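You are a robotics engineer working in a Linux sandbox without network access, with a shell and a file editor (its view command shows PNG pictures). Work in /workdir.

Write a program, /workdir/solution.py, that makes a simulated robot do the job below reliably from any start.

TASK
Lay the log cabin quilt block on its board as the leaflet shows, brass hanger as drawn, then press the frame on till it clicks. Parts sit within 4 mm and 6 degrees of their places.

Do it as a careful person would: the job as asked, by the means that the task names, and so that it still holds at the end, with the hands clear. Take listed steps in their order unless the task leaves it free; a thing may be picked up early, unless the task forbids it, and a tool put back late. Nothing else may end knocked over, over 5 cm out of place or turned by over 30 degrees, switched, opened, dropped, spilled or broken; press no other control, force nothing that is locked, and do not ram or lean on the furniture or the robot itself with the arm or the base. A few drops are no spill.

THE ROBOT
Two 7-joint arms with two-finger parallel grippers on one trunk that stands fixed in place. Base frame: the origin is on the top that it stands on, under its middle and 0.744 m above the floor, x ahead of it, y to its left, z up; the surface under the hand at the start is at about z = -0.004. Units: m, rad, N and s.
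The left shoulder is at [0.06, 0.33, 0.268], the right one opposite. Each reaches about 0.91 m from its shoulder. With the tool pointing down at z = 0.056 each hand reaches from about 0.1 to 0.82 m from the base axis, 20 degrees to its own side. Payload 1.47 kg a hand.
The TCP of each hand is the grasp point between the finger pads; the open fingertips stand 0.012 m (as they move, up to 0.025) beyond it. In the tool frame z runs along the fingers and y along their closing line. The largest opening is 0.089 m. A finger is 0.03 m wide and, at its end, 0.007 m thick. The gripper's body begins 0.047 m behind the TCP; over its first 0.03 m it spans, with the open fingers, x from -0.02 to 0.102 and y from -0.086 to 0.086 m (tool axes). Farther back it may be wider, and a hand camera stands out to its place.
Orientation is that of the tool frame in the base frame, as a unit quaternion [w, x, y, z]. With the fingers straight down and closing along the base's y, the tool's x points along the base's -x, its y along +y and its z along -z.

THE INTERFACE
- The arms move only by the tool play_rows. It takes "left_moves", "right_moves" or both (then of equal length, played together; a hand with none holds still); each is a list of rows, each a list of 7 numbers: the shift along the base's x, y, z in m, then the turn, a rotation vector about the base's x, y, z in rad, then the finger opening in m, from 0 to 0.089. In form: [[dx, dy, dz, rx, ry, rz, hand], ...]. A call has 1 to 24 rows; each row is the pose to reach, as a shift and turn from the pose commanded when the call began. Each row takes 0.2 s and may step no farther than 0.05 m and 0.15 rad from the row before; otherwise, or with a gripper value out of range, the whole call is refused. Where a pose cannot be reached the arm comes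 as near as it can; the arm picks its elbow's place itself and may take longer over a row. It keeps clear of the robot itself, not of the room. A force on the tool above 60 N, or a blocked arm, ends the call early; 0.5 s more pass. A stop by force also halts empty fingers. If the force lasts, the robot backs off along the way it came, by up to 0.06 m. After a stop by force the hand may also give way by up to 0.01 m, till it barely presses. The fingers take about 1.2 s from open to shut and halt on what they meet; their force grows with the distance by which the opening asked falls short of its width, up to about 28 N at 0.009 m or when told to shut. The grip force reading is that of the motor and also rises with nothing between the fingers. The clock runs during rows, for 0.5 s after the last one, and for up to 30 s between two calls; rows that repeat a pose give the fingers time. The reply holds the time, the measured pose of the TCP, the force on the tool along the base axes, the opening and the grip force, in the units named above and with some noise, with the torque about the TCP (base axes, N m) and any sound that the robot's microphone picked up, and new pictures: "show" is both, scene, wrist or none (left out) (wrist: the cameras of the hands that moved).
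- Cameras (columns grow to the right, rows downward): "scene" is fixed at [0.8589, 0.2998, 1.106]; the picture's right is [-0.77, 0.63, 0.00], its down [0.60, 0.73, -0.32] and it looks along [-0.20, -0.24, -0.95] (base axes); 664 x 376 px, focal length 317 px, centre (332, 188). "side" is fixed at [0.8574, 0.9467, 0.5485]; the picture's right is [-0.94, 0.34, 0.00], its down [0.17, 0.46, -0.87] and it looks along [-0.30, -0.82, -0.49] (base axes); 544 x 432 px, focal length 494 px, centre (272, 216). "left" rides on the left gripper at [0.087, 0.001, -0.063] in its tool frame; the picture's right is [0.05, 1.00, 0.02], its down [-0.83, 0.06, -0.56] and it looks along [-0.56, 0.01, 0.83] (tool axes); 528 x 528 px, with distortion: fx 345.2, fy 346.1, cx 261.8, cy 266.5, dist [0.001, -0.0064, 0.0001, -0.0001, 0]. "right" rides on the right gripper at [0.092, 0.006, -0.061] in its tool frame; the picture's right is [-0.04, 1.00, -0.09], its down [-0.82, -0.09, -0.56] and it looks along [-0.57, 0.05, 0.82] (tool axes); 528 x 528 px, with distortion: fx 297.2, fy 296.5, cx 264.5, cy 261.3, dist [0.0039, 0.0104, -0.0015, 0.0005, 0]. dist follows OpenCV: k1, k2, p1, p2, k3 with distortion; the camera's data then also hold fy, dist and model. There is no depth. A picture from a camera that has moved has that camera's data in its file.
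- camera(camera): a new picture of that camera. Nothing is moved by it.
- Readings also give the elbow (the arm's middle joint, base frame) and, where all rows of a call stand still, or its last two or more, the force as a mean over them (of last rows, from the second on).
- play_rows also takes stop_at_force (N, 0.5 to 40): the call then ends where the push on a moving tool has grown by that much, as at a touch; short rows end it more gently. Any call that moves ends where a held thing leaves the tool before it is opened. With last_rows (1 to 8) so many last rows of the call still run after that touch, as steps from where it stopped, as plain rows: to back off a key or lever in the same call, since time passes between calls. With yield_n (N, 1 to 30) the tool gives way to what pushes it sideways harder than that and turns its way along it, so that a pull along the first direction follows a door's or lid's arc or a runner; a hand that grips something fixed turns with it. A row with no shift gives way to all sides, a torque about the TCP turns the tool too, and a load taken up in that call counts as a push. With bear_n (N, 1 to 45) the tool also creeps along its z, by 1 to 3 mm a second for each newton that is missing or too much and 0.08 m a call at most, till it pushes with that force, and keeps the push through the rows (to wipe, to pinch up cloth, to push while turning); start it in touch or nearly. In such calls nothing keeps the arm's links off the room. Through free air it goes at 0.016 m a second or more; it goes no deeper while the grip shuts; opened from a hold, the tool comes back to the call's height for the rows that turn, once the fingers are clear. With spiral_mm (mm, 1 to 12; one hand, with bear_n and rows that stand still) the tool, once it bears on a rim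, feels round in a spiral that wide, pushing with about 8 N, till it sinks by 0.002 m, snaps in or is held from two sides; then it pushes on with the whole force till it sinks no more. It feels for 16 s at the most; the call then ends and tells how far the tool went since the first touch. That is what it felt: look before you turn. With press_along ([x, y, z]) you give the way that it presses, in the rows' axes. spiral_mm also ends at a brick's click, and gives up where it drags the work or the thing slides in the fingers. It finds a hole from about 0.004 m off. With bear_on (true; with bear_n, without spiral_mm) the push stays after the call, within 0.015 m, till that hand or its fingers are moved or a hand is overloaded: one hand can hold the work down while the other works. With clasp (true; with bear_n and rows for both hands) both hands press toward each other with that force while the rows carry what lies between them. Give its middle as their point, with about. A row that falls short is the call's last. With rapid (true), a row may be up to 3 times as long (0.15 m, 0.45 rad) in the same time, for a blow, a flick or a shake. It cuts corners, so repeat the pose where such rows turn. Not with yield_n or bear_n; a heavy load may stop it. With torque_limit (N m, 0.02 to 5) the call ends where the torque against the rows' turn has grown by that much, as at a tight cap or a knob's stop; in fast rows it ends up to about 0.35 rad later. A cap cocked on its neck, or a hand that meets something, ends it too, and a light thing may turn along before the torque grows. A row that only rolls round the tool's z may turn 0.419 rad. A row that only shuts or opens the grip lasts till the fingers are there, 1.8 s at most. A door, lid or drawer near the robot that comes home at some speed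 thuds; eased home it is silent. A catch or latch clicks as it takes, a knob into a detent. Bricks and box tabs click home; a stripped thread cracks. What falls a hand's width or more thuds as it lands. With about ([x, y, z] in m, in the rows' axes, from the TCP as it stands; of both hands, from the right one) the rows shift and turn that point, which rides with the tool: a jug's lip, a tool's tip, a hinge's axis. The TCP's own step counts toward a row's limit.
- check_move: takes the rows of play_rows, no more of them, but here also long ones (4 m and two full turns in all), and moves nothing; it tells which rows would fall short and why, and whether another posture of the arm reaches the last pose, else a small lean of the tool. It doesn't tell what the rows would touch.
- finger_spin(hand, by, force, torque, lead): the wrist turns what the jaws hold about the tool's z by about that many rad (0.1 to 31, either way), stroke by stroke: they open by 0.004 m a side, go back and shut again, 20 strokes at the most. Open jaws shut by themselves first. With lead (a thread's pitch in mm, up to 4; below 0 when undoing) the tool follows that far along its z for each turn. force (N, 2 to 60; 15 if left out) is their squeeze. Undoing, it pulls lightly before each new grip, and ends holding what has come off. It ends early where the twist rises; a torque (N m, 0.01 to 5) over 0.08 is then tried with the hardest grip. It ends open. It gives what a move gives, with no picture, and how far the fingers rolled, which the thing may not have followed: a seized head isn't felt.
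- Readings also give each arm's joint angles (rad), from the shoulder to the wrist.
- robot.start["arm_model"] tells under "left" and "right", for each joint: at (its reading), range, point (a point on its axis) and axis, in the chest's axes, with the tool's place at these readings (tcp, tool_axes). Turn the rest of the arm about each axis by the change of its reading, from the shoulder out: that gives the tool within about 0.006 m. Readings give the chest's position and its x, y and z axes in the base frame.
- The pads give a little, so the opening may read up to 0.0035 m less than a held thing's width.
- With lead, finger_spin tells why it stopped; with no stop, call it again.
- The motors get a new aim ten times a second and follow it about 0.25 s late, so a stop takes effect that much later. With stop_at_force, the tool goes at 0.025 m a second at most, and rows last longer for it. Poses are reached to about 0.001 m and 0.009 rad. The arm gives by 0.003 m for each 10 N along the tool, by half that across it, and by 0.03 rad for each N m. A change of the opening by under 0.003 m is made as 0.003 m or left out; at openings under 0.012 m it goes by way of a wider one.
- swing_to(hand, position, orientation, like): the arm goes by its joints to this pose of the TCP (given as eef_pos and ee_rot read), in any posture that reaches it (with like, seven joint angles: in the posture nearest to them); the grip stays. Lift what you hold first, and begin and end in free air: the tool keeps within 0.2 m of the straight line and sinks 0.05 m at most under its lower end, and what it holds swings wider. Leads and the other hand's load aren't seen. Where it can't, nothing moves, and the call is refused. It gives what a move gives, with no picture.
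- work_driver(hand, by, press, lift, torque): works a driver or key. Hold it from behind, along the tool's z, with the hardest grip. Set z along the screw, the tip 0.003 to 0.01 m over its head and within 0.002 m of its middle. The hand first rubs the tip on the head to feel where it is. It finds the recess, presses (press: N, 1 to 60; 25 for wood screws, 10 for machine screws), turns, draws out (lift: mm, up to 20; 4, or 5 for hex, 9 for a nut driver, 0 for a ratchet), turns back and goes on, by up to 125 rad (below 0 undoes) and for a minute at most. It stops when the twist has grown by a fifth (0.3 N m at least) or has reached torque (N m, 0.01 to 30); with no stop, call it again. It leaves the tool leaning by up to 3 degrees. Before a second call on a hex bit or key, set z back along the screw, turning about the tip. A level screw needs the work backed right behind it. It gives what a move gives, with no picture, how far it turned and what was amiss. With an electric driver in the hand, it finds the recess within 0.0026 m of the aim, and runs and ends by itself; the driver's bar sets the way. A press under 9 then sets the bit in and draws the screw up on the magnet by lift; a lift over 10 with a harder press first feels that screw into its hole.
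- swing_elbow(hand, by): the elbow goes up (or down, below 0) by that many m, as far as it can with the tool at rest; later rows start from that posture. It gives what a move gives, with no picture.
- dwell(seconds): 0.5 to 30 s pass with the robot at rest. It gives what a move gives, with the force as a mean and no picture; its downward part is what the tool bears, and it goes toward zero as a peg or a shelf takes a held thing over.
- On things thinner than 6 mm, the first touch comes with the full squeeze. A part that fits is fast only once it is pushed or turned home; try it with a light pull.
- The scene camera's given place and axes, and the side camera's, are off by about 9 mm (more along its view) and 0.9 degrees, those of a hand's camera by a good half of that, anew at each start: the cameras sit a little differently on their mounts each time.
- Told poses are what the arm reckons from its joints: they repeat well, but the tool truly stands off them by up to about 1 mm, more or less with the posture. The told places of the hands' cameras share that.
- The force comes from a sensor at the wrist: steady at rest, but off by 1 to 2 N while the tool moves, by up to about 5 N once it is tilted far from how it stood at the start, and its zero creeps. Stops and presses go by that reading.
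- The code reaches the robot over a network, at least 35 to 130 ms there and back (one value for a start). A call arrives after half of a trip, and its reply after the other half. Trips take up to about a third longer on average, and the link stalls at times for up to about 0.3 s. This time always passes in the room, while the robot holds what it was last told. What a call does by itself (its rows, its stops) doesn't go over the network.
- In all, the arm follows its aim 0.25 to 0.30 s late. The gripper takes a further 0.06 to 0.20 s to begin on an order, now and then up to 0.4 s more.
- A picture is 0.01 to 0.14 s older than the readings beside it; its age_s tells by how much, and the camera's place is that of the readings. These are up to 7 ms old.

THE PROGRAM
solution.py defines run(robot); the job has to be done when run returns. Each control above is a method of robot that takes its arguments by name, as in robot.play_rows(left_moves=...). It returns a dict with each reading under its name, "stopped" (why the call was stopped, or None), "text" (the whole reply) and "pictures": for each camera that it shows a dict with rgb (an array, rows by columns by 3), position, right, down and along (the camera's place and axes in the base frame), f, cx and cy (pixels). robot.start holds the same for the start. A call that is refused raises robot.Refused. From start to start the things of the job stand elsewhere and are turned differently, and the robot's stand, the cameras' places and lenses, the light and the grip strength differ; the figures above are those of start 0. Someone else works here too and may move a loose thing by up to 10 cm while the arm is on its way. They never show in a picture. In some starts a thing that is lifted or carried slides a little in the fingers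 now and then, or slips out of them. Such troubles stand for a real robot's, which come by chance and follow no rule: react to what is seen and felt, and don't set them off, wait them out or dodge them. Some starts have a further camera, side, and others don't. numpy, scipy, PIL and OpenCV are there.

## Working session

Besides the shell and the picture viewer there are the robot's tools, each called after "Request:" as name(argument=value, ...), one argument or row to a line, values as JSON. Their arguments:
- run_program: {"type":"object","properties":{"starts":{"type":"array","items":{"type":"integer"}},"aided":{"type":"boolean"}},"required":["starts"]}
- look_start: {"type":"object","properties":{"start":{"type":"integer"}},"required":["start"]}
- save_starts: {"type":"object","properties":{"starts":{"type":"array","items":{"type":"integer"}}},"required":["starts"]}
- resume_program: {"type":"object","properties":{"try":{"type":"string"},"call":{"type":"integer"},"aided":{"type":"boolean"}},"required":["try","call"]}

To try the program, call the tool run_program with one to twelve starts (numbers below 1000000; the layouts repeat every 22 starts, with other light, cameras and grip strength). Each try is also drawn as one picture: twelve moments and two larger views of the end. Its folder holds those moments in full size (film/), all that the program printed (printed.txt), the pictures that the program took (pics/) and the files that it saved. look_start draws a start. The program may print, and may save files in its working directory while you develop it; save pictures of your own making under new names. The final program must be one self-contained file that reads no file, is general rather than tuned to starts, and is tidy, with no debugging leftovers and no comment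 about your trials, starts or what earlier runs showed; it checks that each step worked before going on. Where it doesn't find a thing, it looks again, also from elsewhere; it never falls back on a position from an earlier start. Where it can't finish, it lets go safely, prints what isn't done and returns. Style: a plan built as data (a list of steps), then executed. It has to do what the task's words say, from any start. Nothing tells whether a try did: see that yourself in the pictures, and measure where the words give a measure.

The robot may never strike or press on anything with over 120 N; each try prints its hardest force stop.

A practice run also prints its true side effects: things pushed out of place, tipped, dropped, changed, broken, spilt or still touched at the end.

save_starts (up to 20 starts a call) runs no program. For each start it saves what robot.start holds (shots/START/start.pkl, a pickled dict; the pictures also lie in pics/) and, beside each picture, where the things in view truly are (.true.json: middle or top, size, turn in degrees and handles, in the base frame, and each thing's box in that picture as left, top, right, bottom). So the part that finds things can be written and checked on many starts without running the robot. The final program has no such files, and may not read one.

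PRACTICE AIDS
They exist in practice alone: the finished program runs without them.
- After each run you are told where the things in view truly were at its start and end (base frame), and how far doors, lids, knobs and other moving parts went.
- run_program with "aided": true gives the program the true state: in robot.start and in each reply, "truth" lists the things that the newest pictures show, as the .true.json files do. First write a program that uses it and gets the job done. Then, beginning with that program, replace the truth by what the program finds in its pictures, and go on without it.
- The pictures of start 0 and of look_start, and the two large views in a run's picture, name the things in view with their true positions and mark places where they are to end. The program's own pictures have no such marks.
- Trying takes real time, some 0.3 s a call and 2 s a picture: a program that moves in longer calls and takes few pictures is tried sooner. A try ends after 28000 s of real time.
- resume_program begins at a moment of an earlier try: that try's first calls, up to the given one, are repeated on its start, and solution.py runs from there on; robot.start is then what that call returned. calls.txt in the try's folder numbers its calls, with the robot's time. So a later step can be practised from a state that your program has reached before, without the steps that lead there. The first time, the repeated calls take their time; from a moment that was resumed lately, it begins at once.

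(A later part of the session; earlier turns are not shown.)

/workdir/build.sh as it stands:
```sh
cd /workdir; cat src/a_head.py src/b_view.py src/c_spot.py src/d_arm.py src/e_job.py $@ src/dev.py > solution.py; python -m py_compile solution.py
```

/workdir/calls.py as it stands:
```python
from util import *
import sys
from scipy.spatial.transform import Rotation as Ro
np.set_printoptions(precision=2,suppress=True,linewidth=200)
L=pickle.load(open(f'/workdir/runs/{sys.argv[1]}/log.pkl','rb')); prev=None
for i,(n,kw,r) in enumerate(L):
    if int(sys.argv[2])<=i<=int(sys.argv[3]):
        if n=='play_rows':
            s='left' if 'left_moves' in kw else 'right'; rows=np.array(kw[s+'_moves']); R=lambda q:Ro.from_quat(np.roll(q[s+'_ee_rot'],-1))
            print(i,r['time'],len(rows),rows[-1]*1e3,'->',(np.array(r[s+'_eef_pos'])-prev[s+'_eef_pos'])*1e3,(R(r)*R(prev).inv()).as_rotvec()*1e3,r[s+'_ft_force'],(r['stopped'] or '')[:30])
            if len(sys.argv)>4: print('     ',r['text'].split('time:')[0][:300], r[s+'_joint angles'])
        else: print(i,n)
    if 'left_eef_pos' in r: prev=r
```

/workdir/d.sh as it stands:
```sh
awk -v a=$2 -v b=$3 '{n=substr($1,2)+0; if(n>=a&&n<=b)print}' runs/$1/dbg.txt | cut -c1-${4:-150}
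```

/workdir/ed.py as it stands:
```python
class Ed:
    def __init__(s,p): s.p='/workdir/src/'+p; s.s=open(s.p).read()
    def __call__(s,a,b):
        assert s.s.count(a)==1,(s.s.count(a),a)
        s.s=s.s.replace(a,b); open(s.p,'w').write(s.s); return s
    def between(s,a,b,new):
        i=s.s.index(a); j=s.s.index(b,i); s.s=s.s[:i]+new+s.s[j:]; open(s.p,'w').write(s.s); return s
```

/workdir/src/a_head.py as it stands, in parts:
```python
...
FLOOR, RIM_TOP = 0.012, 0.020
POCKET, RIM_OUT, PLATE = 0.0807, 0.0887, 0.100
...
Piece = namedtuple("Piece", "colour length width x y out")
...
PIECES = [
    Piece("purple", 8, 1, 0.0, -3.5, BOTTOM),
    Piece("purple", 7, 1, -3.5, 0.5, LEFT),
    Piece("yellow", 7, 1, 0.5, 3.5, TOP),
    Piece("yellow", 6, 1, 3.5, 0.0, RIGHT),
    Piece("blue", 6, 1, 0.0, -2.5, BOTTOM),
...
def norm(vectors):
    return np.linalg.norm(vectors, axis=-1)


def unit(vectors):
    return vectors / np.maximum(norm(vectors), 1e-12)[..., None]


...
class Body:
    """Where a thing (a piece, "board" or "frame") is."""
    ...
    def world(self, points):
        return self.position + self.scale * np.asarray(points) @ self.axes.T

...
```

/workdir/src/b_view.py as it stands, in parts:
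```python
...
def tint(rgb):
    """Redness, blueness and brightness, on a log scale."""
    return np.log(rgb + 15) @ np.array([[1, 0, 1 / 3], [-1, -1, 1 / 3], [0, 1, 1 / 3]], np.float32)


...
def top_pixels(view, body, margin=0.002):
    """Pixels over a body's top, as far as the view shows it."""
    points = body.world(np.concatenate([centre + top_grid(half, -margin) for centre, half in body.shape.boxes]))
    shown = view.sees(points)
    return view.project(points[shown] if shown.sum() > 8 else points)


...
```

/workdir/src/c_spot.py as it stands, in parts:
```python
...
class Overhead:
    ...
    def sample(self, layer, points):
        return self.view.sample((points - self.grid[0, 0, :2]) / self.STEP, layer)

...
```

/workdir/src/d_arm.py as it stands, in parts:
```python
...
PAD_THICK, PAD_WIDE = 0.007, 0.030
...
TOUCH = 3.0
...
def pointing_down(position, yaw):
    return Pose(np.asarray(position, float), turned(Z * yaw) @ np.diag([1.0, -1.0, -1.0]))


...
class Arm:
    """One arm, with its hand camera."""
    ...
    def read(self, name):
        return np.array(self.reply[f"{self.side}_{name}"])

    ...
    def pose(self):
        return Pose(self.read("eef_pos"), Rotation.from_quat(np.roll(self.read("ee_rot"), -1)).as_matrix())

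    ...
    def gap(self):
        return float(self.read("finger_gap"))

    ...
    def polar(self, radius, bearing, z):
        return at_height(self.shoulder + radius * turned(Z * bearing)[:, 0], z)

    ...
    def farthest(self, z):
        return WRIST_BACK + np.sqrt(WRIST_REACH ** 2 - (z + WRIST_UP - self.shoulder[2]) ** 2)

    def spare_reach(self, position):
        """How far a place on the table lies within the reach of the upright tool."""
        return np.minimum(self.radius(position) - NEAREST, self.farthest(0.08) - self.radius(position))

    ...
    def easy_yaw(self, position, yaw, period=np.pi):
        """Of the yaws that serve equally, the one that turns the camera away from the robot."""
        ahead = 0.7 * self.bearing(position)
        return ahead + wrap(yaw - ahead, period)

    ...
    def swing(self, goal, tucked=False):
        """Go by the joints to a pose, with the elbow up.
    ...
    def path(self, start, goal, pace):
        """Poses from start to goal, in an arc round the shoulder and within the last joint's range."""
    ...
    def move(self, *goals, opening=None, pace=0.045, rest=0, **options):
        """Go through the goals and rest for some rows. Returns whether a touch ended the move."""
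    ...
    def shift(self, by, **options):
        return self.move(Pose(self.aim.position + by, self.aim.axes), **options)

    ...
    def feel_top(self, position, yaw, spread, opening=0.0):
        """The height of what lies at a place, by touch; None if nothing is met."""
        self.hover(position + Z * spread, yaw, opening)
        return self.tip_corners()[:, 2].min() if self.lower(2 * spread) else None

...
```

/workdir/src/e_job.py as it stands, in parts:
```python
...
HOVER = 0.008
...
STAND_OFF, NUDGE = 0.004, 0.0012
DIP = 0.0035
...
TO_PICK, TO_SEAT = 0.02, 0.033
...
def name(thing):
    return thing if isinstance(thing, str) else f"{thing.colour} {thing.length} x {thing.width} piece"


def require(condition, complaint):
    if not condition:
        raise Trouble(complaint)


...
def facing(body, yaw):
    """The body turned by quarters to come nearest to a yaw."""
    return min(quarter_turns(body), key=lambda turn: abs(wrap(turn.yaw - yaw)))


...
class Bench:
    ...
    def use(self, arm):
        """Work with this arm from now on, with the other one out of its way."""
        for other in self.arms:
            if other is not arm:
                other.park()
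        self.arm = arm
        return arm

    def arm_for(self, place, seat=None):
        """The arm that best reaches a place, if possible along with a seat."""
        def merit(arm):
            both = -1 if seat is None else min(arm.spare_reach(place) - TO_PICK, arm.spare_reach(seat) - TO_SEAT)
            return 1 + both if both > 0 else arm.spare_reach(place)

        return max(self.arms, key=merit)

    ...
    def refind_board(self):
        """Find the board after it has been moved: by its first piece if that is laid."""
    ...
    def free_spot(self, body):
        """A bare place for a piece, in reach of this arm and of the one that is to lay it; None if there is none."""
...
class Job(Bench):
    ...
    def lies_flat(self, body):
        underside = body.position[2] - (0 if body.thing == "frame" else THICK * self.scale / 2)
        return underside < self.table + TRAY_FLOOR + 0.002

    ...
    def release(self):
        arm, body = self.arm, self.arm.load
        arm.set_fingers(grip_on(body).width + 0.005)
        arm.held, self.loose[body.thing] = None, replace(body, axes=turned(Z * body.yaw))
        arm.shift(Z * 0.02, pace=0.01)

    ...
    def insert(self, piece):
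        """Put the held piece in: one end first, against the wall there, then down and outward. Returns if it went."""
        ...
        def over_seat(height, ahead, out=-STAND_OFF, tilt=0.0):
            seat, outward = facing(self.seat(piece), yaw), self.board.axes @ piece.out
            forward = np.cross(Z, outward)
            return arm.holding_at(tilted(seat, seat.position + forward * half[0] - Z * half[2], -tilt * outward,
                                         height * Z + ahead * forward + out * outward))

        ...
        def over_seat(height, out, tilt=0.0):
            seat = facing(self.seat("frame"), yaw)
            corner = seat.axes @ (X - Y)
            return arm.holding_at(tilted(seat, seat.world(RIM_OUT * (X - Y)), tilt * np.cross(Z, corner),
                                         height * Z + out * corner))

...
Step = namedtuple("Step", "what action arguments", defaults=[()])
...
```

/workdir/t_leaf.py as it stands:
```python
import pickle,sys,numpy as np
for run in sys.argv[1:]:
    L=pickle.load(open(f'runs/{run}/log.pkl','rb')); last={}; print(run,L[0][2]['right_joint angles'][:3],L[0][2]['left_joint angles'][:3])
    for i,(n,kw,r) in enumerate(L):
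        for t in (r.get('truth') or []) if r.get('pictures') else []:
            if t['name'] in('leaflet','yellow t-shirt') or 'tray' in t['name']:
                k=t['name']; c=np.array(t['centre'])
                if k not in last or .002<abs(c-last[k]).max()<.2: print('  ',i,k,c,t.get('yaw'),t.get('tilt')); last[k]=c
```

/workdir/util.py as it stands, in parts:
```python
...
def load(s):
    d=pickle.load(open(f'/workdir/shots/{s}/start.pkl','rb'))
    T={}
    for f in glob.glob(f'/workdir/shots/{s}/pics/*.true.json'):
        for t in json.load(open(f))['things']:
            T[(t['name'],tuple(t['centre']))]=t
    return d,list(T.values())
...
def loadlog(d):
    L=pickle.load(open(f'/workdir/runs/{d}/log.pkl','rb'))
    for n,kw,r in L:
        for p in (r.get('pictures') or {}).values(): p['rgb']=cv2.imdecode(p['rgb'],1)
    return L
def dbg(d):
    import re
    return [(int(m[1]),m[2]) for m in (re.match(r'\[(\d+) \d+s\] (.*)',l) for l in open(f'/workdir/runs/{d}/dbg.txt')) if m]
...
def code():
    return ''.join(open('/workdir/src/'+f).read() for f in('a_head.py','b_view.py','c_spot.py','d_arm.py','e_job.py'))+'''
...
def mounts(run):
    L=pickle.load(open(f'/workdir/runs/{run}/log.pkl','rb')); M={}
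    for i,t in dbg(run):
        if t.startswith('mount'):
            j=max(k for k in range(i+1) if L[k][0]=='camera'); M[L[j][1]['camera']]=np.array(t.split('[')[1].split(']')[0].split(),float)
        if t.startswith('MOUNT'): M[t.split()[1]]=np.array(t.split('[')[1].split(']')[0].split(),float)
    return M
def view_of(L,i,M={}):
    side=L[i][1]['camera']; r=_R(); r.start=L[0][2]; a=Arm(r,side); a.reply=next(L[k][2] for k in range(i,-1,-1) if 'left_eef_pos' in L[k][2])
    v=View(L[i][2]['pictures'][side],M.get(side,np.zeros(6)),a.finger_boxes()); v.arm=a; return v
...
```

View /workdir/runs/019_start1/film.png

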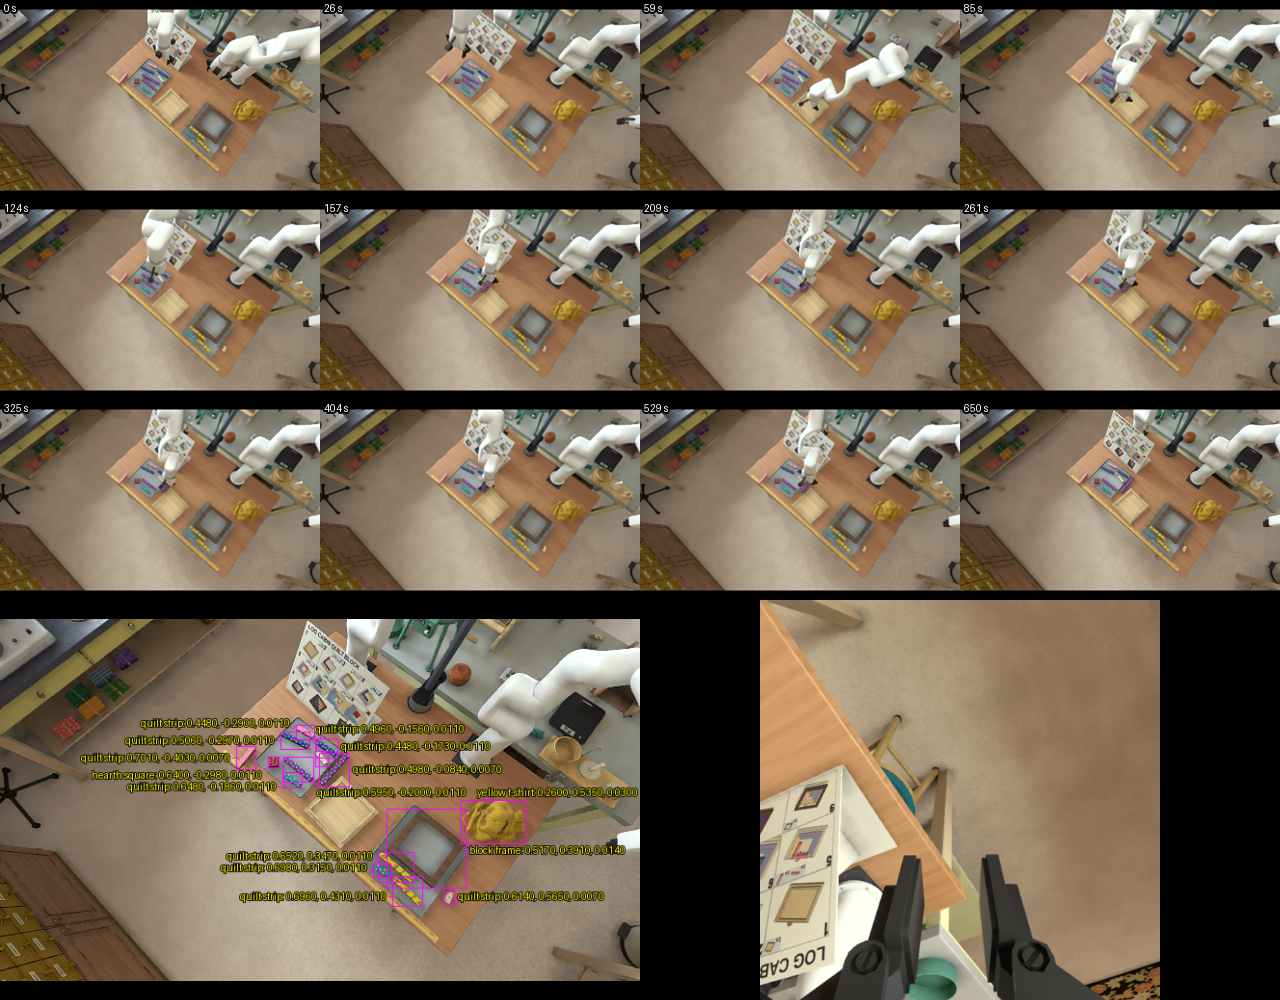

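```bash
cd /workdir && for s in 0 18 5 8 19; do echo $s; grep -hE "slip|slid" runs/019_start$s/dbg.txt | grep -B2 slid | grep -v '^--' | sed -e 's/ [0-9]*s\]//; s/Couldn.t lay the//; s/piece.*//' | paste - - - | tr -s ' ' ; done; sh d.sh 019_start18 430 447
```

```text
0
[122 slip [ 0 -3] 0.94 0.26	[122 slip [ 0 -2] 0.92 0.84	[122 purple 7 x 1 
[145 slip [ 0 -7] 0.93 -0.29	[145 slip [ 0 -7] 0.9 0.3	[145 purple 7 x 1 
[208 slip [ 0 -5] 0.97 -0.62	[208 slip [ 0 -4] 0.78 0.28	[208 yellow 7 x 1 
[271 slip [ 0 -6] 0.74 -0.09	[271 slip [ 0 -6] 0.75 0.23	[271 yellow 6 x 1 
[533 slip [ 0 -4] 0.95 0.11	[533 slip [ 0 -3] 0.92 0.55	[533 teal 3 x 1 
[596 slip [ 0 -10] 0.61 -0.1	[596 slip [ 0 -9] 0.87 -0.25	[596 cream 3 x 1 
[658 slip [-1 3] 0.64 0.24	[658 slip [-1 0] 0.79 0.78	[658 cream 2 x 1 
[682 slip [-1 -3] 0.62 0.22	[682 slip [ 0 -6] 0.83 0.4	[682 cream 2 x 1 
[706 slip [-1 3] 0.59 0.24	[706 slip [-1 0] 0.79 0.79	[706 cream 2 x 1 
[730 slip [-1 3] 0.59 0.43	[730 slip [-1 1] 0.79 0.75	[730 cream 2 x 1 
[754 slip [-1 3] 0.61 0.29	[754 slip [-1 0] 0.82 0.8	[754 cream 2 x 1 
[825 slip [-1 -8] 0.92 -0.03	[825 slip [ 0 -8] 0.94 -0.1	[825 red 2 x 2 
18
[410 slip [2 7] 0.6 0.22	[410 slip [-2 0] 0.61 0.52	[410 pink 4 x 1 
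[446 slip [3 4] 0.67 0.35	[446 slip [ 1 -2] 0.54 0.46	[446 pink 4 x 1 
[478 slip [2 7] 0.59 0.24	[478 slip [0 0] 0.61 0.61	[478 pink 4 x 1 
[510 slip [ 3 11] 0.6 0.29	[510 slip [1 0] 0.55 0.54	[510 pink 4 x 1 
[542 slip [2 8] 0.56 0.29	[542 slip [1 0] 0.54 0.53	[542 pink 4 x 1 
[574 slip [3 6] 0.59 0.26	[574 slip [-1 0] 0.59 0.56	[574 pink 4 x 1 
[606 slip [3 8] 0.57 0.31	[606 slip [-1 0] 0.56 0.55	[606 pink 4 x 1 
[629 slip [-1 -6] 0.86 -0.53	[629 slip [-1 -6] 0.58 0.16	[629 pink 4 x 1 
[662 slip [3 5] 0.59 0.31	[662 slip [ 0 -1] 0.56 0.56	[662 pink 4 x 1 
[799 slip [-1 -7] 0.79 -0.19	[799 slip [-1 -8] 0.8 0.03	[799 cream 3 x 1 
5
[112 slip [-1 -4] 0.89 -0.07	[112 slip [ 0 -4] 0.82 0.46	[112 purple 7 x 1 
[455 slip [ 0 -6] 0.92 -0.21	[455 slip [-1 -5] 0.88 0.38	[455 teal 4 x 1 
[557 slip [ 1 -5] 0.62 -0.12	[557 slip [ 0 -4] 0.6 0.31	[557 cream 3 x 1 
[582 slip [ 1 -5] 0.67 -0.0	[582 slip [ 0 -4] 0.71 0.42	[582 cream 3 x 1 
8
[156 slip [ 1 24] 0.49 0.19	[156 slip [0 0] 0.87 0.87	[156 yellow 7 x 1 
[180 slip [ 2 24] 0.46 0.19	[180 slip [0 0] 0.89 0.89	[180 yellow 7 x 1 
19
[70 slip [ 0 -4] 0.93 -0.03	[70 slip [ 0 -3] 0.91 0.56	[70 purple 8 x 1 
[212 slip [ 0 -4] 0.7 0.12	[212 slip [ 0 -3] 0.77 0.44	[212 yellow 6 x 1 
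[550 slip [0 4] 0.67 0.19	[550 slip [0 0] 0.85 0.85	[550 cream 2 x 1 
[430 595s]    held 0.67 [-0.3315  0.0284 -1.2634] [0.     0.0051 0.0073] [-0.565  -0.03   25.0563]
[433 600s]      slip [0 1] 0.84 0.83
[433 600s]      slip [ 2 -1] 0.52 0.45
[433 600s]    board [0.63] [1.1252 0.0534] -0.0
[435 601s]      slip [1 2] 0.54 0.5
[435 601s]      slip [0 0] 0.57 0.57
[435 601s]    board [0.97] [-0.7314 -0.0704] -0.0003
[438 605s]    pushed [1.3 0.9 0.4] -0.3
[440 608s]    down 12.67 [-1.8  0.4  0.8] [-0.02 -0.18  0.03] 0.76
[442 610s]    down 14.27 [-1.1  0.1  1. ] [-0.05 -0.15  0.  ] 1.28
[444 614s]    down 8.47 [-1.   0.4  1. ] [-0.07 -0.12  0.  ] 0.5
[446 616s]      slip [3 4] 0.67 0.35
[446 616s]      slip [ 1 -2] 0.54 0.46
[446 616s] Couldn't lay the pink 4 x 1 piece yet: it slid in the fingers
```

```bash
cd /workdir && cat > t_down.py <<'E'
import sys,glob,re,numpy as np
for r in sorted(glob.glob(f'runs/{sys.argv[1]}_*')):
    out=''
    for l in open(r+'/dbg.txt'):
        w=l.split()
        if 'LAY' in l: out+=' | '+w[3][:2]+(w[4] if len(w)>4 else '')
        if 'LAY frame' in l: break
        if 'pushed' in l: f=np.array(l.split('[')[2].split(']')[0].split(),float); out+=f' F{np.hypot(*f[:2]):.0f}/{float(w[-1]):.1f}:'
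        if ' down ' in l: out+=f'{float(w[3]):.0f},'
        if 'stuck' in l: out+=' STUCK'
    print(r[5:],out)
E
python t_down.py 019; python tr.py 019_start18 380 445
```

```text
019_start0  | pu8 F1/1.7:0, | pu7 F1/0.9:1, | pu7 | pu7 F1/1.3:1, | ye7 | ye7 F1/0.4:0, | ye6 | ye6 F1/0.5:-0, | bl6 F2/0.4:9, | bl5 F1/0.6:8, | pi5 F1/0.7:14,14,7, | pi4 F1/0.4:12,14,7, | te4 F3/0.1:8, | te3 | te3 F2/0.3:9, | cr3 | cr3 F2/0.7:8, | cr2 | cr2 | cr2 | cr2 | cr2 | cr2 F2/0.4:8, | re2 | re2 | re2 F1/1.2:8, | fr
019_start1  | pu8 | pu8 | pu8 | pu8 | pu8 | pu8 | pu8 | pu8 | pu8 | pu8 | pu8 | pu8
019_start18  | pu8 F2/0.2:0, | pu7 | pu7 F3/-0.3:-1, | ye7 F4/-0.3:-1, | ye6 F0/0.7:-1, | bl6 F2/0.4:7, | bl5 F6/-1.4:8, | pi5 F4/0.0:7, | pi4 F2/0.3:12,13,7, | pi4 F2/-0.3:13,14,8, | pi4 F1/0.4:7, | pi4 F1/0.4:7, | pi4 F1/0.4:7, | pi4 F1/0.1:8, | pi4 F1/0.8:7, | pi4 | pi4 F3/0.1:8, | pi4 F1/0.9:7, | te4 F2/0.4:7, | te3 F5/-0.9:6, | cr3 | cr3 F5/-1.0:7, | cr2 F3/-0.4:8, | re2 F1/1.2:8, | fr
019_start19  | pu8 | pu8 F0/1.4:6,7,3, | pu7 F0/1.4:1, | ye7 F2/0.9:0, | ye6 | ye6 F2/0.6:-0, | bl6 F1/1.4:12,14,8, | bl5 F1/1.1:8, | pi5 F2/0.3:7, | pi4 F2/0.5:8, | te4 F3/1.0:11,12,9, | te3 F2/0.3:8, | cr3 F2/0.8:7, | cr2 | cr2 F2/1.3:8, | re2 F0/1.2:7, | fr
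019_start5  | pu8 F1/1.1:1, | pu7 | pu7 F1/1.6:6, | ye7 F2/-0.1:7, | ye6 F2/0.1:-1, | bl6 F3/0.5:7, | bl5 | bl5 | bl5 F3/-0.8:8, | pi5 F3/0.1:8, | pi4 F2/0.8:7, | te4 | te4 F4/-0.7:8, | te3 F4/0.0:7, | cr3 | cr3 | cr3 F4/1.0:8, | cr2 | cr2 | cr2 F2/0.1:7, | re2 F1/1.2:8, | fr
019_start8  | pu8 F1/0.8:5,6,1, | pu7 F0/1.1:-0, | ye7 | ye7 | ye7 F0/1.5:-0, | ye6 F1/0.6:-0, | bl6 F2/0.8:9,11,9, | bl5 F1/0.8:8, | pi5 F1/0.7:12,7, | pi4 F2/0.2:12,12,8, | te4 | te4 F2/1.1:7, | te3 F1/1.2:8, | cr3 F1/0.4:6, | cr2 F2/1.3:9, | re2 F1/1.2:8, | fr
397 [516.8 239.7] [1.3 1.1] pu8(-0,1) pu7(1,-1) ye7(-0,-2) ye6(-1,-1) bl6(0,1) bl5(1,-1) pi5(-0,-1)
399 [517.  238.9] [1.1 1.8] pu8(1,1) pu7(1,-1) ye7(-1,-2) ye6(-1,0) bl6(1,1) bl5(1,-2) pi5(-1,-1)
433 [516.6 240.1] [1.5 0.7] pu8(-1,1) pu7(1,-0) ye7(0,-2) ye6(-1,-2) bl6(-0,1) bl5(1,-0) pi5(0,-2)
435 [516.9 239.3] [1.2 1.4] pu8(0,1) pu7(1,-1) ye7(-1,-2) ye6(-1,-1) bl6(0,1) bl5(1,-1) pi5(-0,-2)
```

```bash
cd /workdir && for s in 5 0 18 19 8; do echo $s; sed -n '/LAY frame/,$p' runs/019_start$s/dbg.txt | grep -vE "slip|fabric|square|top|gap" | sed 's/array//g' | cut -c1-200; done; python calls.py 019_start5 775 779
```

```text
5
[758 1107s] LAY frame
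[762 1113s]    close left 0.79 [0.491  0.3182 0.0039] [-0.9623 -0.1842  1.14  ]
[769 1124s]    hover 0.87 0.87 [-1.3423  0.0482  0.    ] -0.0073
[773 1129s]    held 0.64 [0.065  0.0927 0.2782] [-0.      0.0051  0.0054] [ 0.3277 84.8341 37.9696]
[776 1134s]    carried 0.56 [ 0.6742 -0.23    0.1619] [-0.     -0.0208  0.0037]
[778 1138s] Couldn't set the frame on yet: its corner didn't go over the rim
[782 1147s]    put [0.1279 0.1181 5.9774]
[784 1150s] LAY frame
[787 1156s]    close left 0.88 [0.4912 0.3197 0.0027] [ 0.0475  1.3805 -5.1376]
[794 1170s]    hover 0.66 0.66 [-0.4264  0.5433  0.    ] -0.0014
[798 1175s]    held 0.79 [ 0.2024  0.5254 -0.6587] [-0.      0.0067 -0.0024] [-0.4334 84.4165 39.2745]
[801 1180s]    carried 0.94 [ 0.6178 -0.3658  0.5334] [-0.      0.0027  0.0093]
[804 1185s]    drawn [ 0.7 -0.3  0.2]
[805 1188s]    down [-1.1189  1.6717  5.5164] [-0.0009 -0.0017  1.    ]
[810 1194s]    frame 0.55 [0.7006 0.3249 0.    ]
[814 1203s]    bar 0.95
[818 1210s]    bar 1.05
[822 1218s]    bar 1.28
[826 1225s]    bar 0.79
[829 1228s]    frame 0.47 [-0.1375  0.067   0.    ]
[839 1248s]    press 5 [(([-1.5,  1.5,  5.3]), ([ 1.2093, -0.5406,  1.3233])), (([-1.5, -0.7,  5.6]), ([1.4064, 0.591 , 1.0214]))] None
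[840 1250s]    press 10 [(([-4.4,  2.6, 10.1]), ([ 0.8122, -0.448 ,  0.0225])), (([-3.9, -2. , 10.2]), ([0.9064, 0.491 , 0.1214]))] snap
[848 1268s] The block is laid and the frame has clicked on.
0
[875 1254s] LAY frame
[879 1260s]    close left 0.84 [0.4446 0.3672 0.0002] [0.044  0.4676 0.5245]
[886 1272s]    hover 1.0 1.0 [0.155  0.1161 0.    ] 0.0007
[890 1276s]    held 0.93 [ 0.4556 -0.216  -0.4889] [ 0.     -0.0015  0.002 ] [ 0.4361 93.1703 40.6276]
[893 1282s]    carried 0.63 [ 0.4729 -0.2577  0.0965] [-0.      0.0023  0.004 ]
[896 1286s]    drawn [ 1.3 -0.9 -0.6]
[897 1290s]    down [1.2653 1.0533 4.8409] [ 0.0009 -0.004   1.    ]
[902 1295s]    frame 0.75 [2.616  1.1152 0.    ]
[906 1303s]    bar 1.77
[910 1310s]    bar 1.55
[914 1316s]    bar 1.53
[918 1323s]    bar 1.7
[921 1326s]    frame 0.76 [2.1663 0.8933 0.    ]
[931 1346s]    press 5 [(([-1.4,  0.8,  4.5]), ([ 0.2052, -0.0135,  1.4052])), (([-0.6, -1.4,  4.2]), ([0.2591, 0.4071, 2.005 ]))] None
[932 1348s]    press 10 [(([-3.3,  1.7,  8.5]), ([ 0.7052, -0.2135,  0.6052])), (([-2.9, -2. , 11.1]), ([0.7106, 0.6527, 0.805 ]))] snap
[940 1363s] The block is laid and the frame has clicked on.
18
[955 1307s] LAY frame
[959 1312s]    close left 0.89 [ 0.4043  0.532  -0.0028] [0.0187 0.9161 1.1983]
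[966 1322s]    hover 0.96 0.96 [ 1.3014 -0.7756  0.    ] -0.0017
[970 1326s]    held 1.0 [-0.3081  0.1047 -0.3019] [-0.      0.0034 -0.0011] [-0.1884 92.7937 40.6811]
[973 1332s]    carried 0.96 [ 0.3103  0.2339 -0.2192] [ 0.     -0.0027  0.0009]
[976 1336s]    drawn [ 1.4 -0.8 -1.8]
[977 1338s]    down [0.6319 0.6807 8.4047] [-0.0239  0.0195  0.9995]
[982 1343s]    frame 0.76 [ 1.4745 -0.0676  0.    ]
[986 1351s]    bar 0.98
[990 1358s]    bar 1.55
[994 1365s]    bar 1.41
[998 1371s]    bar 1.23
[1001 1374s]    frame 0.72 [ 1.5366 -0.1545  0.    ]
[1011 1394s]    press 5 [(([-3.1,  0.5,  4.9]), ([0.4016, 0.1805, 1.3284])), (([-1.6, -1.6,  4.5]), ([ 0.3812,  0.075 , -0.0718]))] None
[1012 1396s]    press 10 [(([-5.1,  0.5,  9.3]), ([0.5017, 0.2805, 1.2284])), (([-4. , -4.2, 10.1]), ([ 0.8812,  0.375 , -0.1718]))] None
[1013 1398s]    press 16 [(([-8.6,  0.5, 16. ]), ([0.5017, 0.2805, 1.0284])), (([-5.2, -5.5, 16.2]), ([ 1.0787,  0.4235, -0.3718]))] None
[1014 1400s]    press 24 [(([-13.2,   0.3,  24.6]), ([ 0.1017, -0.3195,  0.3284])), (([ -9.7, -11.1,  24.5]), ([ 0.7812,  0.175 , -1.1718]))] snap
[1022 1416s] The block is laid and the frame has clicked on.
19
[642 851s] LAY frame
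[646 857s]    close left 0.86 [0.1597 0.0863 0.0015] [-0.0053 -0.2636 -0.9909]
[653 868s]    hover 0.94 0.94 [0.2018 0.1958 0.    ] 0.0004
[657 872s]    held 0.93 [-0.0814 -0.294  -0.3763] [-0.      0.0069  0.0026] [ 0.3304 82.9105 38.6178]
[660 878s]    carried 0.76 [-0.0616 -0.1506  0.3827] [ 0.     -0.0075 -0.0012]
[663 882s]    drawn [-1.8 -1.7 -1.2]
[664 885s]    down [ 1.1619 -2.4296  1.4846] [0.0002 0.0036 1.    ]
[669 890s]    frame 0.74 [ 2.3624 -3.2939  0.    ]
[673 897s]    bar 1.01
[677 905s]    bar 0.97
[681 912s]    bar 0.95
[685 919s]    bar 0.98
[688 923s]    frame 0.75 [ 1.8343 -2.7911  0.    ]
[698 942s]    press 5 [(([-2.2,  2.2,  5.9]), ([-0.2953, -1.0836,  0.8146])), (([-1.5, -0.6,  4.5]), ([ 0.3585, -0.4348,  1.9146]))] None
[699 944s]    press 10 [(([-3.6,  4.2, 10.3]), ([ 0.0047, -1.1836,  0.8146])), (([-4.1, -0.2, 10.2]), ([ 0.4107, -0.4265,  1.7146]))] None
[700 946s]    press 16 [(([-5.5,  6.2, 15.4]), ([-0.1953, -1.0836,  0.1146])), (([-7.1, -0.3, 16.7]), ([ 0.2107, -0.2265,  0.7146]))] snap
[708 962s] The block is laid and the frame has clicked on.
8
[756 1064s] LAY frame
[760 1070s]    close left 0.8 [0.5103 0.5152 0.001 ] [ 0.4703 -0.1304  0.7588]
[767 1079s]    hover 0.52 0.52 [-0.1664  0.5785  0.    ] 0.0012
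[771 1083s]    held 0.81 [ 0.2153  0.4392 -0.5577] [-0.     -0.0043  0.0011] [-0.1495 84.0269 38.7539]
[774 1088s]    carried 0.91 [ 0.33   -0.5753  0.0809] [-0.      0.005  -0.0014]
[777 1092s]    drawn [ 1.3 -0.1  0. ]
[778 1096s]    down [-2.0359  1.3548  2.0537] [ 0.0008 -0.0012  1.    ]
[783 1102s]    frame 0.67 [-2.7369  2.5663  0.    ]
[787 1111s]    bar 1.32
[791 1117s]    bar 1.4
[795 1124s]    bar 1.49
[799 1131s]    bar 1.35
[802 1134s]    frame 0.74 [-1.2883  1.7719  0.    ]
[812 1154s]    press 5 [(([-1.7, -0.4,  5.2]), ([ 0.4815, -0.4673,  1.2505])), (([ 0.2, -0.2,  4.4]), ([0.7016, 0.0928, 1.7506]))] None
[813 1156s]    press 10 [(([-2.2, -0.2,  9.4]), ([ 0.633 , -0.0218,  0.4505])), (([-3.9, -3.2, 10.6]), ([1.2546, 0.5055, 0.8505]))] snap
[821 1172s] The block is laid and the frame has clicked on.
775 1134.3 16 [  65.8  -246.31    7.15    3.26   -1.64 -733.55   16.16] -> [  65.9 -246.4    7.5] [   6.52   -2.2  -729.43] [0.0, 0.5, -0.6] 
776 camera
777 1135.7 2 [  8.26   0.1  -15.27 -11.55  71.87  -3.28  16.16] -> [  8.5   0.1 -15.1] [-18.6   70.05  -8.02] [0.1, 0.7, 0.4] 
778 1137.5 5 [  0.     0.   -17.    -0.     0.    -0.    16.16] -> [  0.4   0.3 -13.7] [ 4.17  5.88 -0.18] [0.2, 0.3, -0.4] stopped in row 5 (left hand): 
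779 1139.4 5 [ 0.    0.   45.    0.    0.    0.   16.16] -> [-0.1 -0.4 44.8] [-0.07  0.02 -1.87] [-0.2, 0.2, -1.1] 
```

```bash
cd /workdir && cat > /tmp/t.py <<'E'
import sys; sys.path.insert(0,'/workdir')
from util import *
exec(code())
d,T=load(1)
class R:
    start=d
    def swing_to(s,**k): print(round(k['like'][1],2),round(k['like'][3],2),end=' | '); raise Trouble
a=Arm(R(),'right')
for sp in(0,.01,.02,.033,.045,.06):
    print(sp,end=': ')
    for z in(.03,.05,.08,.11,.15):
        try: a.swing(pointing_down(a.polar(a.farthest(.08)-sp,0,z),0))
        except Trouble: pass
    print()
for run in sorted(glob.glob('runs/019*')):
    L=pickle.load(open(run+'/log.pkl','rb')); print(run,*[(s,max(r[s+'_joint angles'][1] for n,k,r in L if s+'_joint angles' in r),min(r[s+'_joint angles'][0] for n,k,r in L if s+'_joint angles' in r)) for s in('left','right')])
E
python /tmp/t.py; python t_leaf.py 019_start1 019_start5 019_start8 019_start0 019_start19 019_start18 018_start3| cut -c1-100
```

```text
0: 1.23 0.68 | 1.2 0.67 | 1.18 0.62 | 1.22 0.47 | 1.2 0.4 | 
0.01: 1.13 0.85 | 1.11 0.84 | 1.08 0.81 | 1.06 0.76 | 1.08 0.61 | 
0.02: 1.07 0.98 | 1.04 0.97 | 1.0 0.94 | 0.98 0.9 | 0.97 0.81 | 
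0.033: 1.0 1.1 | 0.97 1.1 | 0.93 1.08 | 0.9 1.04 | 0.88 0.97 | 
0.045: 0.94 1.2 | 0.91 1.2 | 0.87 1.18 | 0.84 1.15 | 0.81 1.09 | 
0.06: 0.88 1.32 | 0.85 1.31 | 0.81 1.3 | 0.77 1.27 | 0.73 1.21 | 
runs/019_start0 ('left', 0.787, -0.412) ('right', 0.796, -0.185)
runs/019_start1 ('left', 0.74, -0.087) ('right', 1.306, -0.103)
runs/019_start18 ('left', 0.88, -0.557) ('right', 0.96, -0.093)
runs/019_start19 ('left', 0.946, -0.098) ('right', 0.307, -1.485)
runs/019_start5 ('left', 0.785, -0.22) ('right', 0.798, -0.124)
runs/019_start8 ('left', 0.991, -0.649) ('right', 1.002, -0.099)
019_start1 [1.744, -0.44, -1.155] [1.101, -0.527, -0.442]
   0 strip tray [ 0.548 -0.239  0.004] 91.0 0
   0 leaflet [ 0.226 -0.301  0.131] 86.0 0
   6 yellow t-shirt [0.26  0.535 0.03 ] None None
   9 frame tray [0.571 0.39  0.004] 89.0 0
019_start5 [1.428, -0.806, -0.857] [0.77, -0.384, -0.161]
   0 leaflet [ 0.223 -0.327  0.13 ] 85.0 0
   0 strip tray [ 0.51  -0.301  0.003] 89.0 0
   6 yellow t-shirt [0.256 0.495 0.029] None None
   9 frame tray [0.552 0.327 0.004] 86.0 0
019_start8 [1.152, -0.4, -0.688] [0.602, -0.101, -0.094]
   0 leaflet [ 0.235 -0.161  0.129] 86.0 0
   6 frame tray [0.566 0.52  0.002] 82.0 0
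   6 yellow t-shirt [0.251 0.691 0.028] None None
   12 strip tray [ 0.545 -0.094  0.003] 79.0 0
019_start0 [1.426, -0.822, -0.852] [0.433, -0.017, 0.134]
   0 leaflet [ 0.25  -0.281  0.129] 99.0 0
   9 frame tray [0.504 0.352 0.002] 91.0 0
   16 yellow t-shirt [0.191 0.472 0.028] None None
   19 strip tray [ 0.578 -0.305  0.002] 90.0 0
019_start19 [-1.485, -0.264, -0.056] [0.803, 0.08, 0.058]
   0 leaflet [-0.077 -0.618  0.13 ] 88.0 0
   6 strip tray [ 0.252 -0.554  0.003] 83.0 0
   22 frame tray [0.211 0.09  0.003] 94.0 0
   646 yellow t-shirt [-0.101  0.21   0.029] None None
019_start18 [0.412, 0.105, 0.246] [1.037, -0.646, -0.789]
   0 strip tray [ 0.524 -0.079 -0.002] 91.0 0
   0 leaflet [ 0.249 -0.178  0.124] 95.0 0
   6 frame tray [ 0.452  0.532 -0.002] 91.0 0
   16 yellow t-shirt [0.143 0.664 0.024] None None
018_start3 [1.068, -0.567, -0.426] [0.834, -0.232, -0.363]
   0 leaflet [ 0.24  -0.147  0.125] 89.0 0
   6 frame tray [ 0.499  0.488 -0.002] 100.0 0
   12 strip tray [ 0.585 -0.14  -0.001] 105.0 0
   16 yellow t-shirt [0.188 0.618 0.024] None None
```

```bash
cd /workdir && cat > t_slip.py <<'E'
from util import *
import sys
exec(code())
def slip2(before, after, body):
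    old, new = (cv2.GaussianBlur(t, (0, 0), 1.5) - cv2.GaussianBlur(t, (0, 0), 3.5) for t in (tint(before.image), tint(after.image)))
    shifts = np.array(list(product(range(-4, 5), range(-20, 21))))
    out=[]
    P=top_pixels(before, body, 0.004)
    for part in np.array_split(P, 2)+[P]:
        pattern, found = before.sample(part, old)[:,:,], after.sample(part + shifts[:, None], new)
        match = unit((found - found.mean(1, keepdims=True)).reshape(len(shifts),-1)) @ unit((pattern - pattern.mean(0)).ravel())
        out.append((int(shifts[match.argmax()][1]), round(float(match.max()),2), round(float(match[len(match) // 2]),2), round(float(norm(shifts[match >= match.max() - 0.05]).min()),1)))
    return out
for run in sys.argv[1:]:
    L=loadlog(run); M=mounts(run); F=pickle.load(open(f'runs/{run}/fits.pkl','rb')); done=set(); n=0; q=[]
    for i,t in dbg(run):
        if t.strip().startswith('held'):
            f=[f for f in F if f[0]==i][-1]; k=0
            if isinstance(f[1],str): break
            b=Body(Piece(*f[1]),*f[2:5]); v0=view_of(L,i,M)
        if t.strip().startswith('slip') and i not in done:
            done.add(i); k+=1
            if k>2: continue
            o=slip2(v0,view_of(L,i,M),b); n+=1; q.append(o[2][1])
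            if max(x[3] for x in o)>1.5: print(run,i,name(b.thing)[:8],*o)
    print(run,n,np.percentile(q,[0,10,50]))
E
python t_slip.py 019_start0 019_start18 019_start8 019_start5 019_start19 018_start18
```

```text
019_start0 145 purple 7 (-7, 0.96, -0.37, 7.0) (-7, 0.95, 0.28, 6.0) (-7, 0.96, -0.23, 7.0)
019_start0 208 yellow 7 (-5, 0.96, -0.09, 4.0) (-4, 0.96, 0.48, 4.0) (-5, 0.96, 0.03, 4.0)
019_start0 271 yellow 6 (-6, 0.96, -0.08, 5.0) (-6, 0.96, 0.36, 5.0) (-6, 0.96, 0.07, 5.0)
019_start0 533 teal 3 x (-4, 0.97, 0.35, 3.0) (-3, 0.96, 0.64, 3.0) (-4, 0.96, 0.43, 3.0)
019_start0 596 cream 3  (-10, 0.75, -0.11, 10.0) (-9, 0.93, -0.34, 9.0) (-10, 0.84, -0.22, 9.0)
019_start0 682 cream 2  (-7, 0.72, 0.17, 7.0) (-6, 0.86, 0.35, 5.0) (-7, 0.74, 0.23, 6.0)
019_start0 778 cream 2  (-4, 0.59, 0.23, 4.0) (-2, 0.83, 0.72, 1.0) (-4, 0.66, 0.42, 3.0)
019_start0 780 cream 2  (-5, 0.67, 0.23, 4.0) (-2, 0.83, 0.71, 1.0) (-4, 0.7, 0.43, 3.0)
019_start0 825 red 2 x  (-8, 0.93, -0.2, 7.0) (-8, 0.95, -0.09, 7.0) (-8, 0.94, -0.15, 7.0)
019_start0 39 [0.66 0.74 0.95]
019_start18 251 blue 6 x (-3, 0.96, 0.64, 2.0) (-3, 0.94, 0.79, 1.4) (-3, 0.95, 0.68, 2.0)
019_start18 253 blue 6 x (-3, 0.96, 0.65, 2.0) (-3, 0.93, 0.79, 1.4) (-3, 0.95, 0.69, 2.0)
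019_start18 629 pink 4 x (-6, 0.83, -0.19, 6.0) (-6, 0.84, 0.15, 5.1) (-6, 0.84, -0.12, 6.0)
019_start18 799 cream 3  (-7, 0.85, -0.16, 7.0) (-8, 0.9, -0.1, 7.0) (-8, 0.86, -0.12, 7.0)
019_start18 44 [0.64  0.723 0.855]
019_start8 28 [0.77  0.855 0.96 ]
019_start5 112 purple 7 (-4, 0.95, 0.05, 4.0) (-4, 0.9, 0.51, 3.0) (-4, 0.94, 0.14, 4.0)
019_start5 175 yellow 7 (-2, 0.95, 0.68, 2.0) (-2, 0.97, 0.87, 1.0) (-2, 0.96, 0.74, 2.0)
019_start5 177 yellow 7 (-2, 0.95, 0.68, 2.0) (-2, 0.97, 0.87, 1.0) (-2, 0.96, 0.74, 2.0)
019_start5 455 teal 4 x (-6, 0.95, -0.06, 5.0) (-5, 0.92, 0.28, 5.0) (-6, 0.94, 0.03, 5.0)
019_start5 557 cream 3  (-5, 0.67, -0.02, 4.0) (-4, 0.83, 0.4, 3.0) (-5, 0.68, 0.08, 4.0)
019_start5 582 cream 3  (-5, 0.7, 0.01, 5.0) (-4, 0.84, 0.37, 4.0) (-5, 0.71, 0.1, 4.0)
019_start5 694 cream 2  (-1, 0.78, 0.74, 0.0) (-3, 0.74, 0.53, 2.2) (-1, 0.73, 0.66, 1.0)
019_start5 31 [0.66 0.68 0.94]
019_start19 70 purple 8 (-4, 0.96, 0.17, 4.0) (-4, 0.94, 0.6, 3.0) (-4, 0.95, 0.26, 3.0)
019_start19 212 yellow 6 (-4, 0.94, 0.33, 3.0) (-4, 0.96, 0.6, 3.0) (-4, 0.95, 0.45, 3.0)
019_start19 274 blue 6 x (-2, 0.96, 0.64, 2.0) (-2, 0.97, 0.81, 2.0) (-2, 0.96, 0.69, 2.0)
019_start19 276 blue 6 x (-2, 0.97, 0.65, 2.0) (-2, 0.97, 0.81, 2.0) (-2, 0.97, 0.7, 2.0)
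019_start19 550 cream 2  (4, 0.52, 0.32, 3.0) (0, 0.9, 0.9, 0.0) (0, 0.59, 0.59, 0.0)
019_start19 576 cream 2  (2, 0.56, 0.44, 2.0) (0, 0.9, 0.9, 0.0) (0, 0.68, 0.68, 0.0)
019_start19 29 [0.59  0.776 0.95 ]
018_start18 136 purple 7 (-6, 0.96, -0.3, 6.0) (-6, 0.9, 0.34, 5.0) (-6, 0.94, -0.15, 5.1)
018_start18 199 yellow 7 (-6, 0.94, -0.18, 6.0) (-6, 0.93, 0.32, 5.0) (-6, 0.94, -0.05, 5.1)
018_start18 224 yellow 7 (-6, 0.94, -0.2, 6.0) (-6, 0.93, 0.31, 5.0) (-6, 0.93, -0.07, 6.0)
018_start18 19 [0.89 0.91 0.94]
```

```bash
cd /workdir && python - <<'E'
from ed import Ed
e=Ed('b_view.py')
e.between('''    lights = [tint(view.image)''','''def calibrate''','''    old, new = (cv2.GaussianBlur(tints, (0, 0), 1.5) - cv2.GaussianBlur(tints, (0, 0), 3.5)
                for tints in (tint(before.image), tint(after.image)))
    pixels, shifts = top_pixels(before, body, 0.004), np.array(list(product(range(-4, 5), range(-20, 21))))
    pattern, found = before.sample(pixels, old), after.sample(pixels + shifts[:, None], new)
    match = unit(found.reshape(len(shifts), -1)) @ unit((pattern - pattern.mean(0)).ravel())
    print("     slip", shifts[match.argmax()], match.max().round(2), match[len(match) // 2].round(2))  # DEV
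    return norm(shifts[match >= match.max() - 0.05]).min()


''')
e=Ed('d_arm.py')
e('TOUCH = 3.0','TOUCH, FIRM = 3.0, 10.0')
e('self.farthest(0.08) - 0.02)','self.farthest(0.08) - 0.028)')
e('''    def back_off(self):''','''    def push(self, by):
        """Slowly sideways, giving up where that takes more than a firm push."""
        self.shift(by, pace=0.001, stop_at_force=FIRM)

    def back_off(self):''')
e('''            self.shift(by, pace=0.002)
        self.shift(Z * 0.02)''','''            self.push(by)
        self.shift(Z * 0.02)''')
e=Ed('e_job.py')
e('STAND_OFF, NUDGE = 0.004, 0.0012','STAND_OFF, NUDGE = 0.004, 0.0015')
e.between('''    def arm_for''','''    def look_around''','''    def arm_for(self, place, seat=None):
        """The arm that best reaches a place, if possible one that can also work at a seat."""
        def merit(arm):
            if seat is not None and self.can_seat(arm, seat) and arm.spare_reach(place) > TO_PICK:
                return 1 + min(arm.spare_reach(place) - TO_PICK, arm.spare_reach(seat) - TO_SEAT)
            return arm.spare_reach(place)

        return max(self.arms, key=merit)

    def can_seat(self, arm, seat):
        return arm.spare_reach(seat) > TO_SEAT or arm is self.arm_for(seat)

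''')
e('''            in_reach = self.arm.spare_reach(seat) > TO_SEAT or self.arm is self.arm_for(seat)
            if thing != "frame" and not spot and not (self.lies_flat(body) and in_reach):
                spot = self.free_spot(body)
''','''            if thing != "frame" and not spot and not (self.lies_flat(body) and self.can_seat(self.arm, seat)):
                spot = self.free_spot(body)
''')
e('''lay it; None if there is none."""''','''lay it."""''')
e('''        return best[1]


class Job''','''        require(best[1], "there is no bare place to set it down")
        return best[1]


class Job''')
e('''    # ---- the block

''','''    # ---- the block

    def draw_board_near(self):
        """If a seat lies at the very end of both arms' reach, draw the board a little nearer by its rim."""
        seats = [self.seat(piece).position for piece in PIECES]
        if all(self.arm_for(seat).spare_reach(seat) > TO_SEAT for seat in seats):
            return
        arm, side = self.use(self.arm_for(self.board.position)), facing(self.board, np.pi / 2)
        inside = side.world([0, POCKET - PAD_THICK - 0.006, FLOOR + 0.003 + HOVER])
        if not self.failures and arm.feel_top(inside, arm.easy_yaw(inside, side.yaw), HOVER) is None:
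            arm.push(0.032 * side.axes[:, 1])
            arm.push(-STAND_OFF * side.axes[:, 1])
        self.refind_board()

''')
e('''    Step("find the parts", Job.find_parts),
''','''    Step("find the parts", Job.find_parts),
    Step("bring the board within reach", Job.draw_board_near),
''')
e.between('''        arm.move(over_seat(dipped, slack + NUDGE, tilt=slope)''','''    def settle''','''        arm.push((STAND_OFF + NUDGE) * forward)
        touching = (arm.pose.position - over_seat(dipped, 0.0, tilt=slope).position) @ forward
        print("   pushed", arm.read("ft_force"), round((touching - slack) * 1e3, 2))  # DEV
        # Beside another piece, the outer finger lands on that before the held one reaches the floor.
        deep = DIP if piece in PIECES[:4] else dipped - 0.003
        # An end that rubs on its way down jams, so it first backs off by a middling, a narrow or a wide gap.
        for ahead in touching - np.array([0.0009, 0.0001, 0.0019]):
            arm.move(over_seat(dipped, ahead, tilt=slope), pace=0.002)
            arm.move(over_seat(dipped, ahead), over_seat(-0.003, ahead), pace=0.0015, stop_at_force=TOUCH)
            height = arm.load.position[2] - self.seat(piece).position[2]
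            print("   down", round(height * 1e3, 2), arm.read("ft_force"), arm.read("torque"), round((arm.aim.position - arm.pose.position) @ forward * 1e3, 2))  # DEV
            if height < deep:
                break
        if height > dipped + 0.0008:
            return False
        arm.shift(Z * 0.001)
        arm.push((STAND_OFF + NUDGE) * outward)
        self.release()
        return True

''')
e('''        def over_seat(height, ahead, out=-STAND_OFF, tilt=0.0):
            seat, outward = facing(self.seat(piece), yaw), self.board.axes @ piece.out
            forward = np.cross(Z, outward)
''','''        def over_seat(height, ahead, out=-STAND_OFF, tilt=0.0):
            seat = facing(self.seat(piece), yaw)
''')
e('''        dipped, slope = wall - DIP, min(DIP / half[0], 0.09)
''','''        dipped, slope = wall - DIP, min(DIP / half[0], 0.09)
        outward = self.board.axes @ piece.out
        forward = np.cross(Z, outward)
''')
e('''        arm.move(over_seat(rim - dip, -0.0018, slope), pace=0.002)''','''        arm.move(over_seat(rim - dip, -0.0018, slope), pace=0.001, stop_at_force=FIRM)''')
E
sh build.sh
```

```text
(no output)
```

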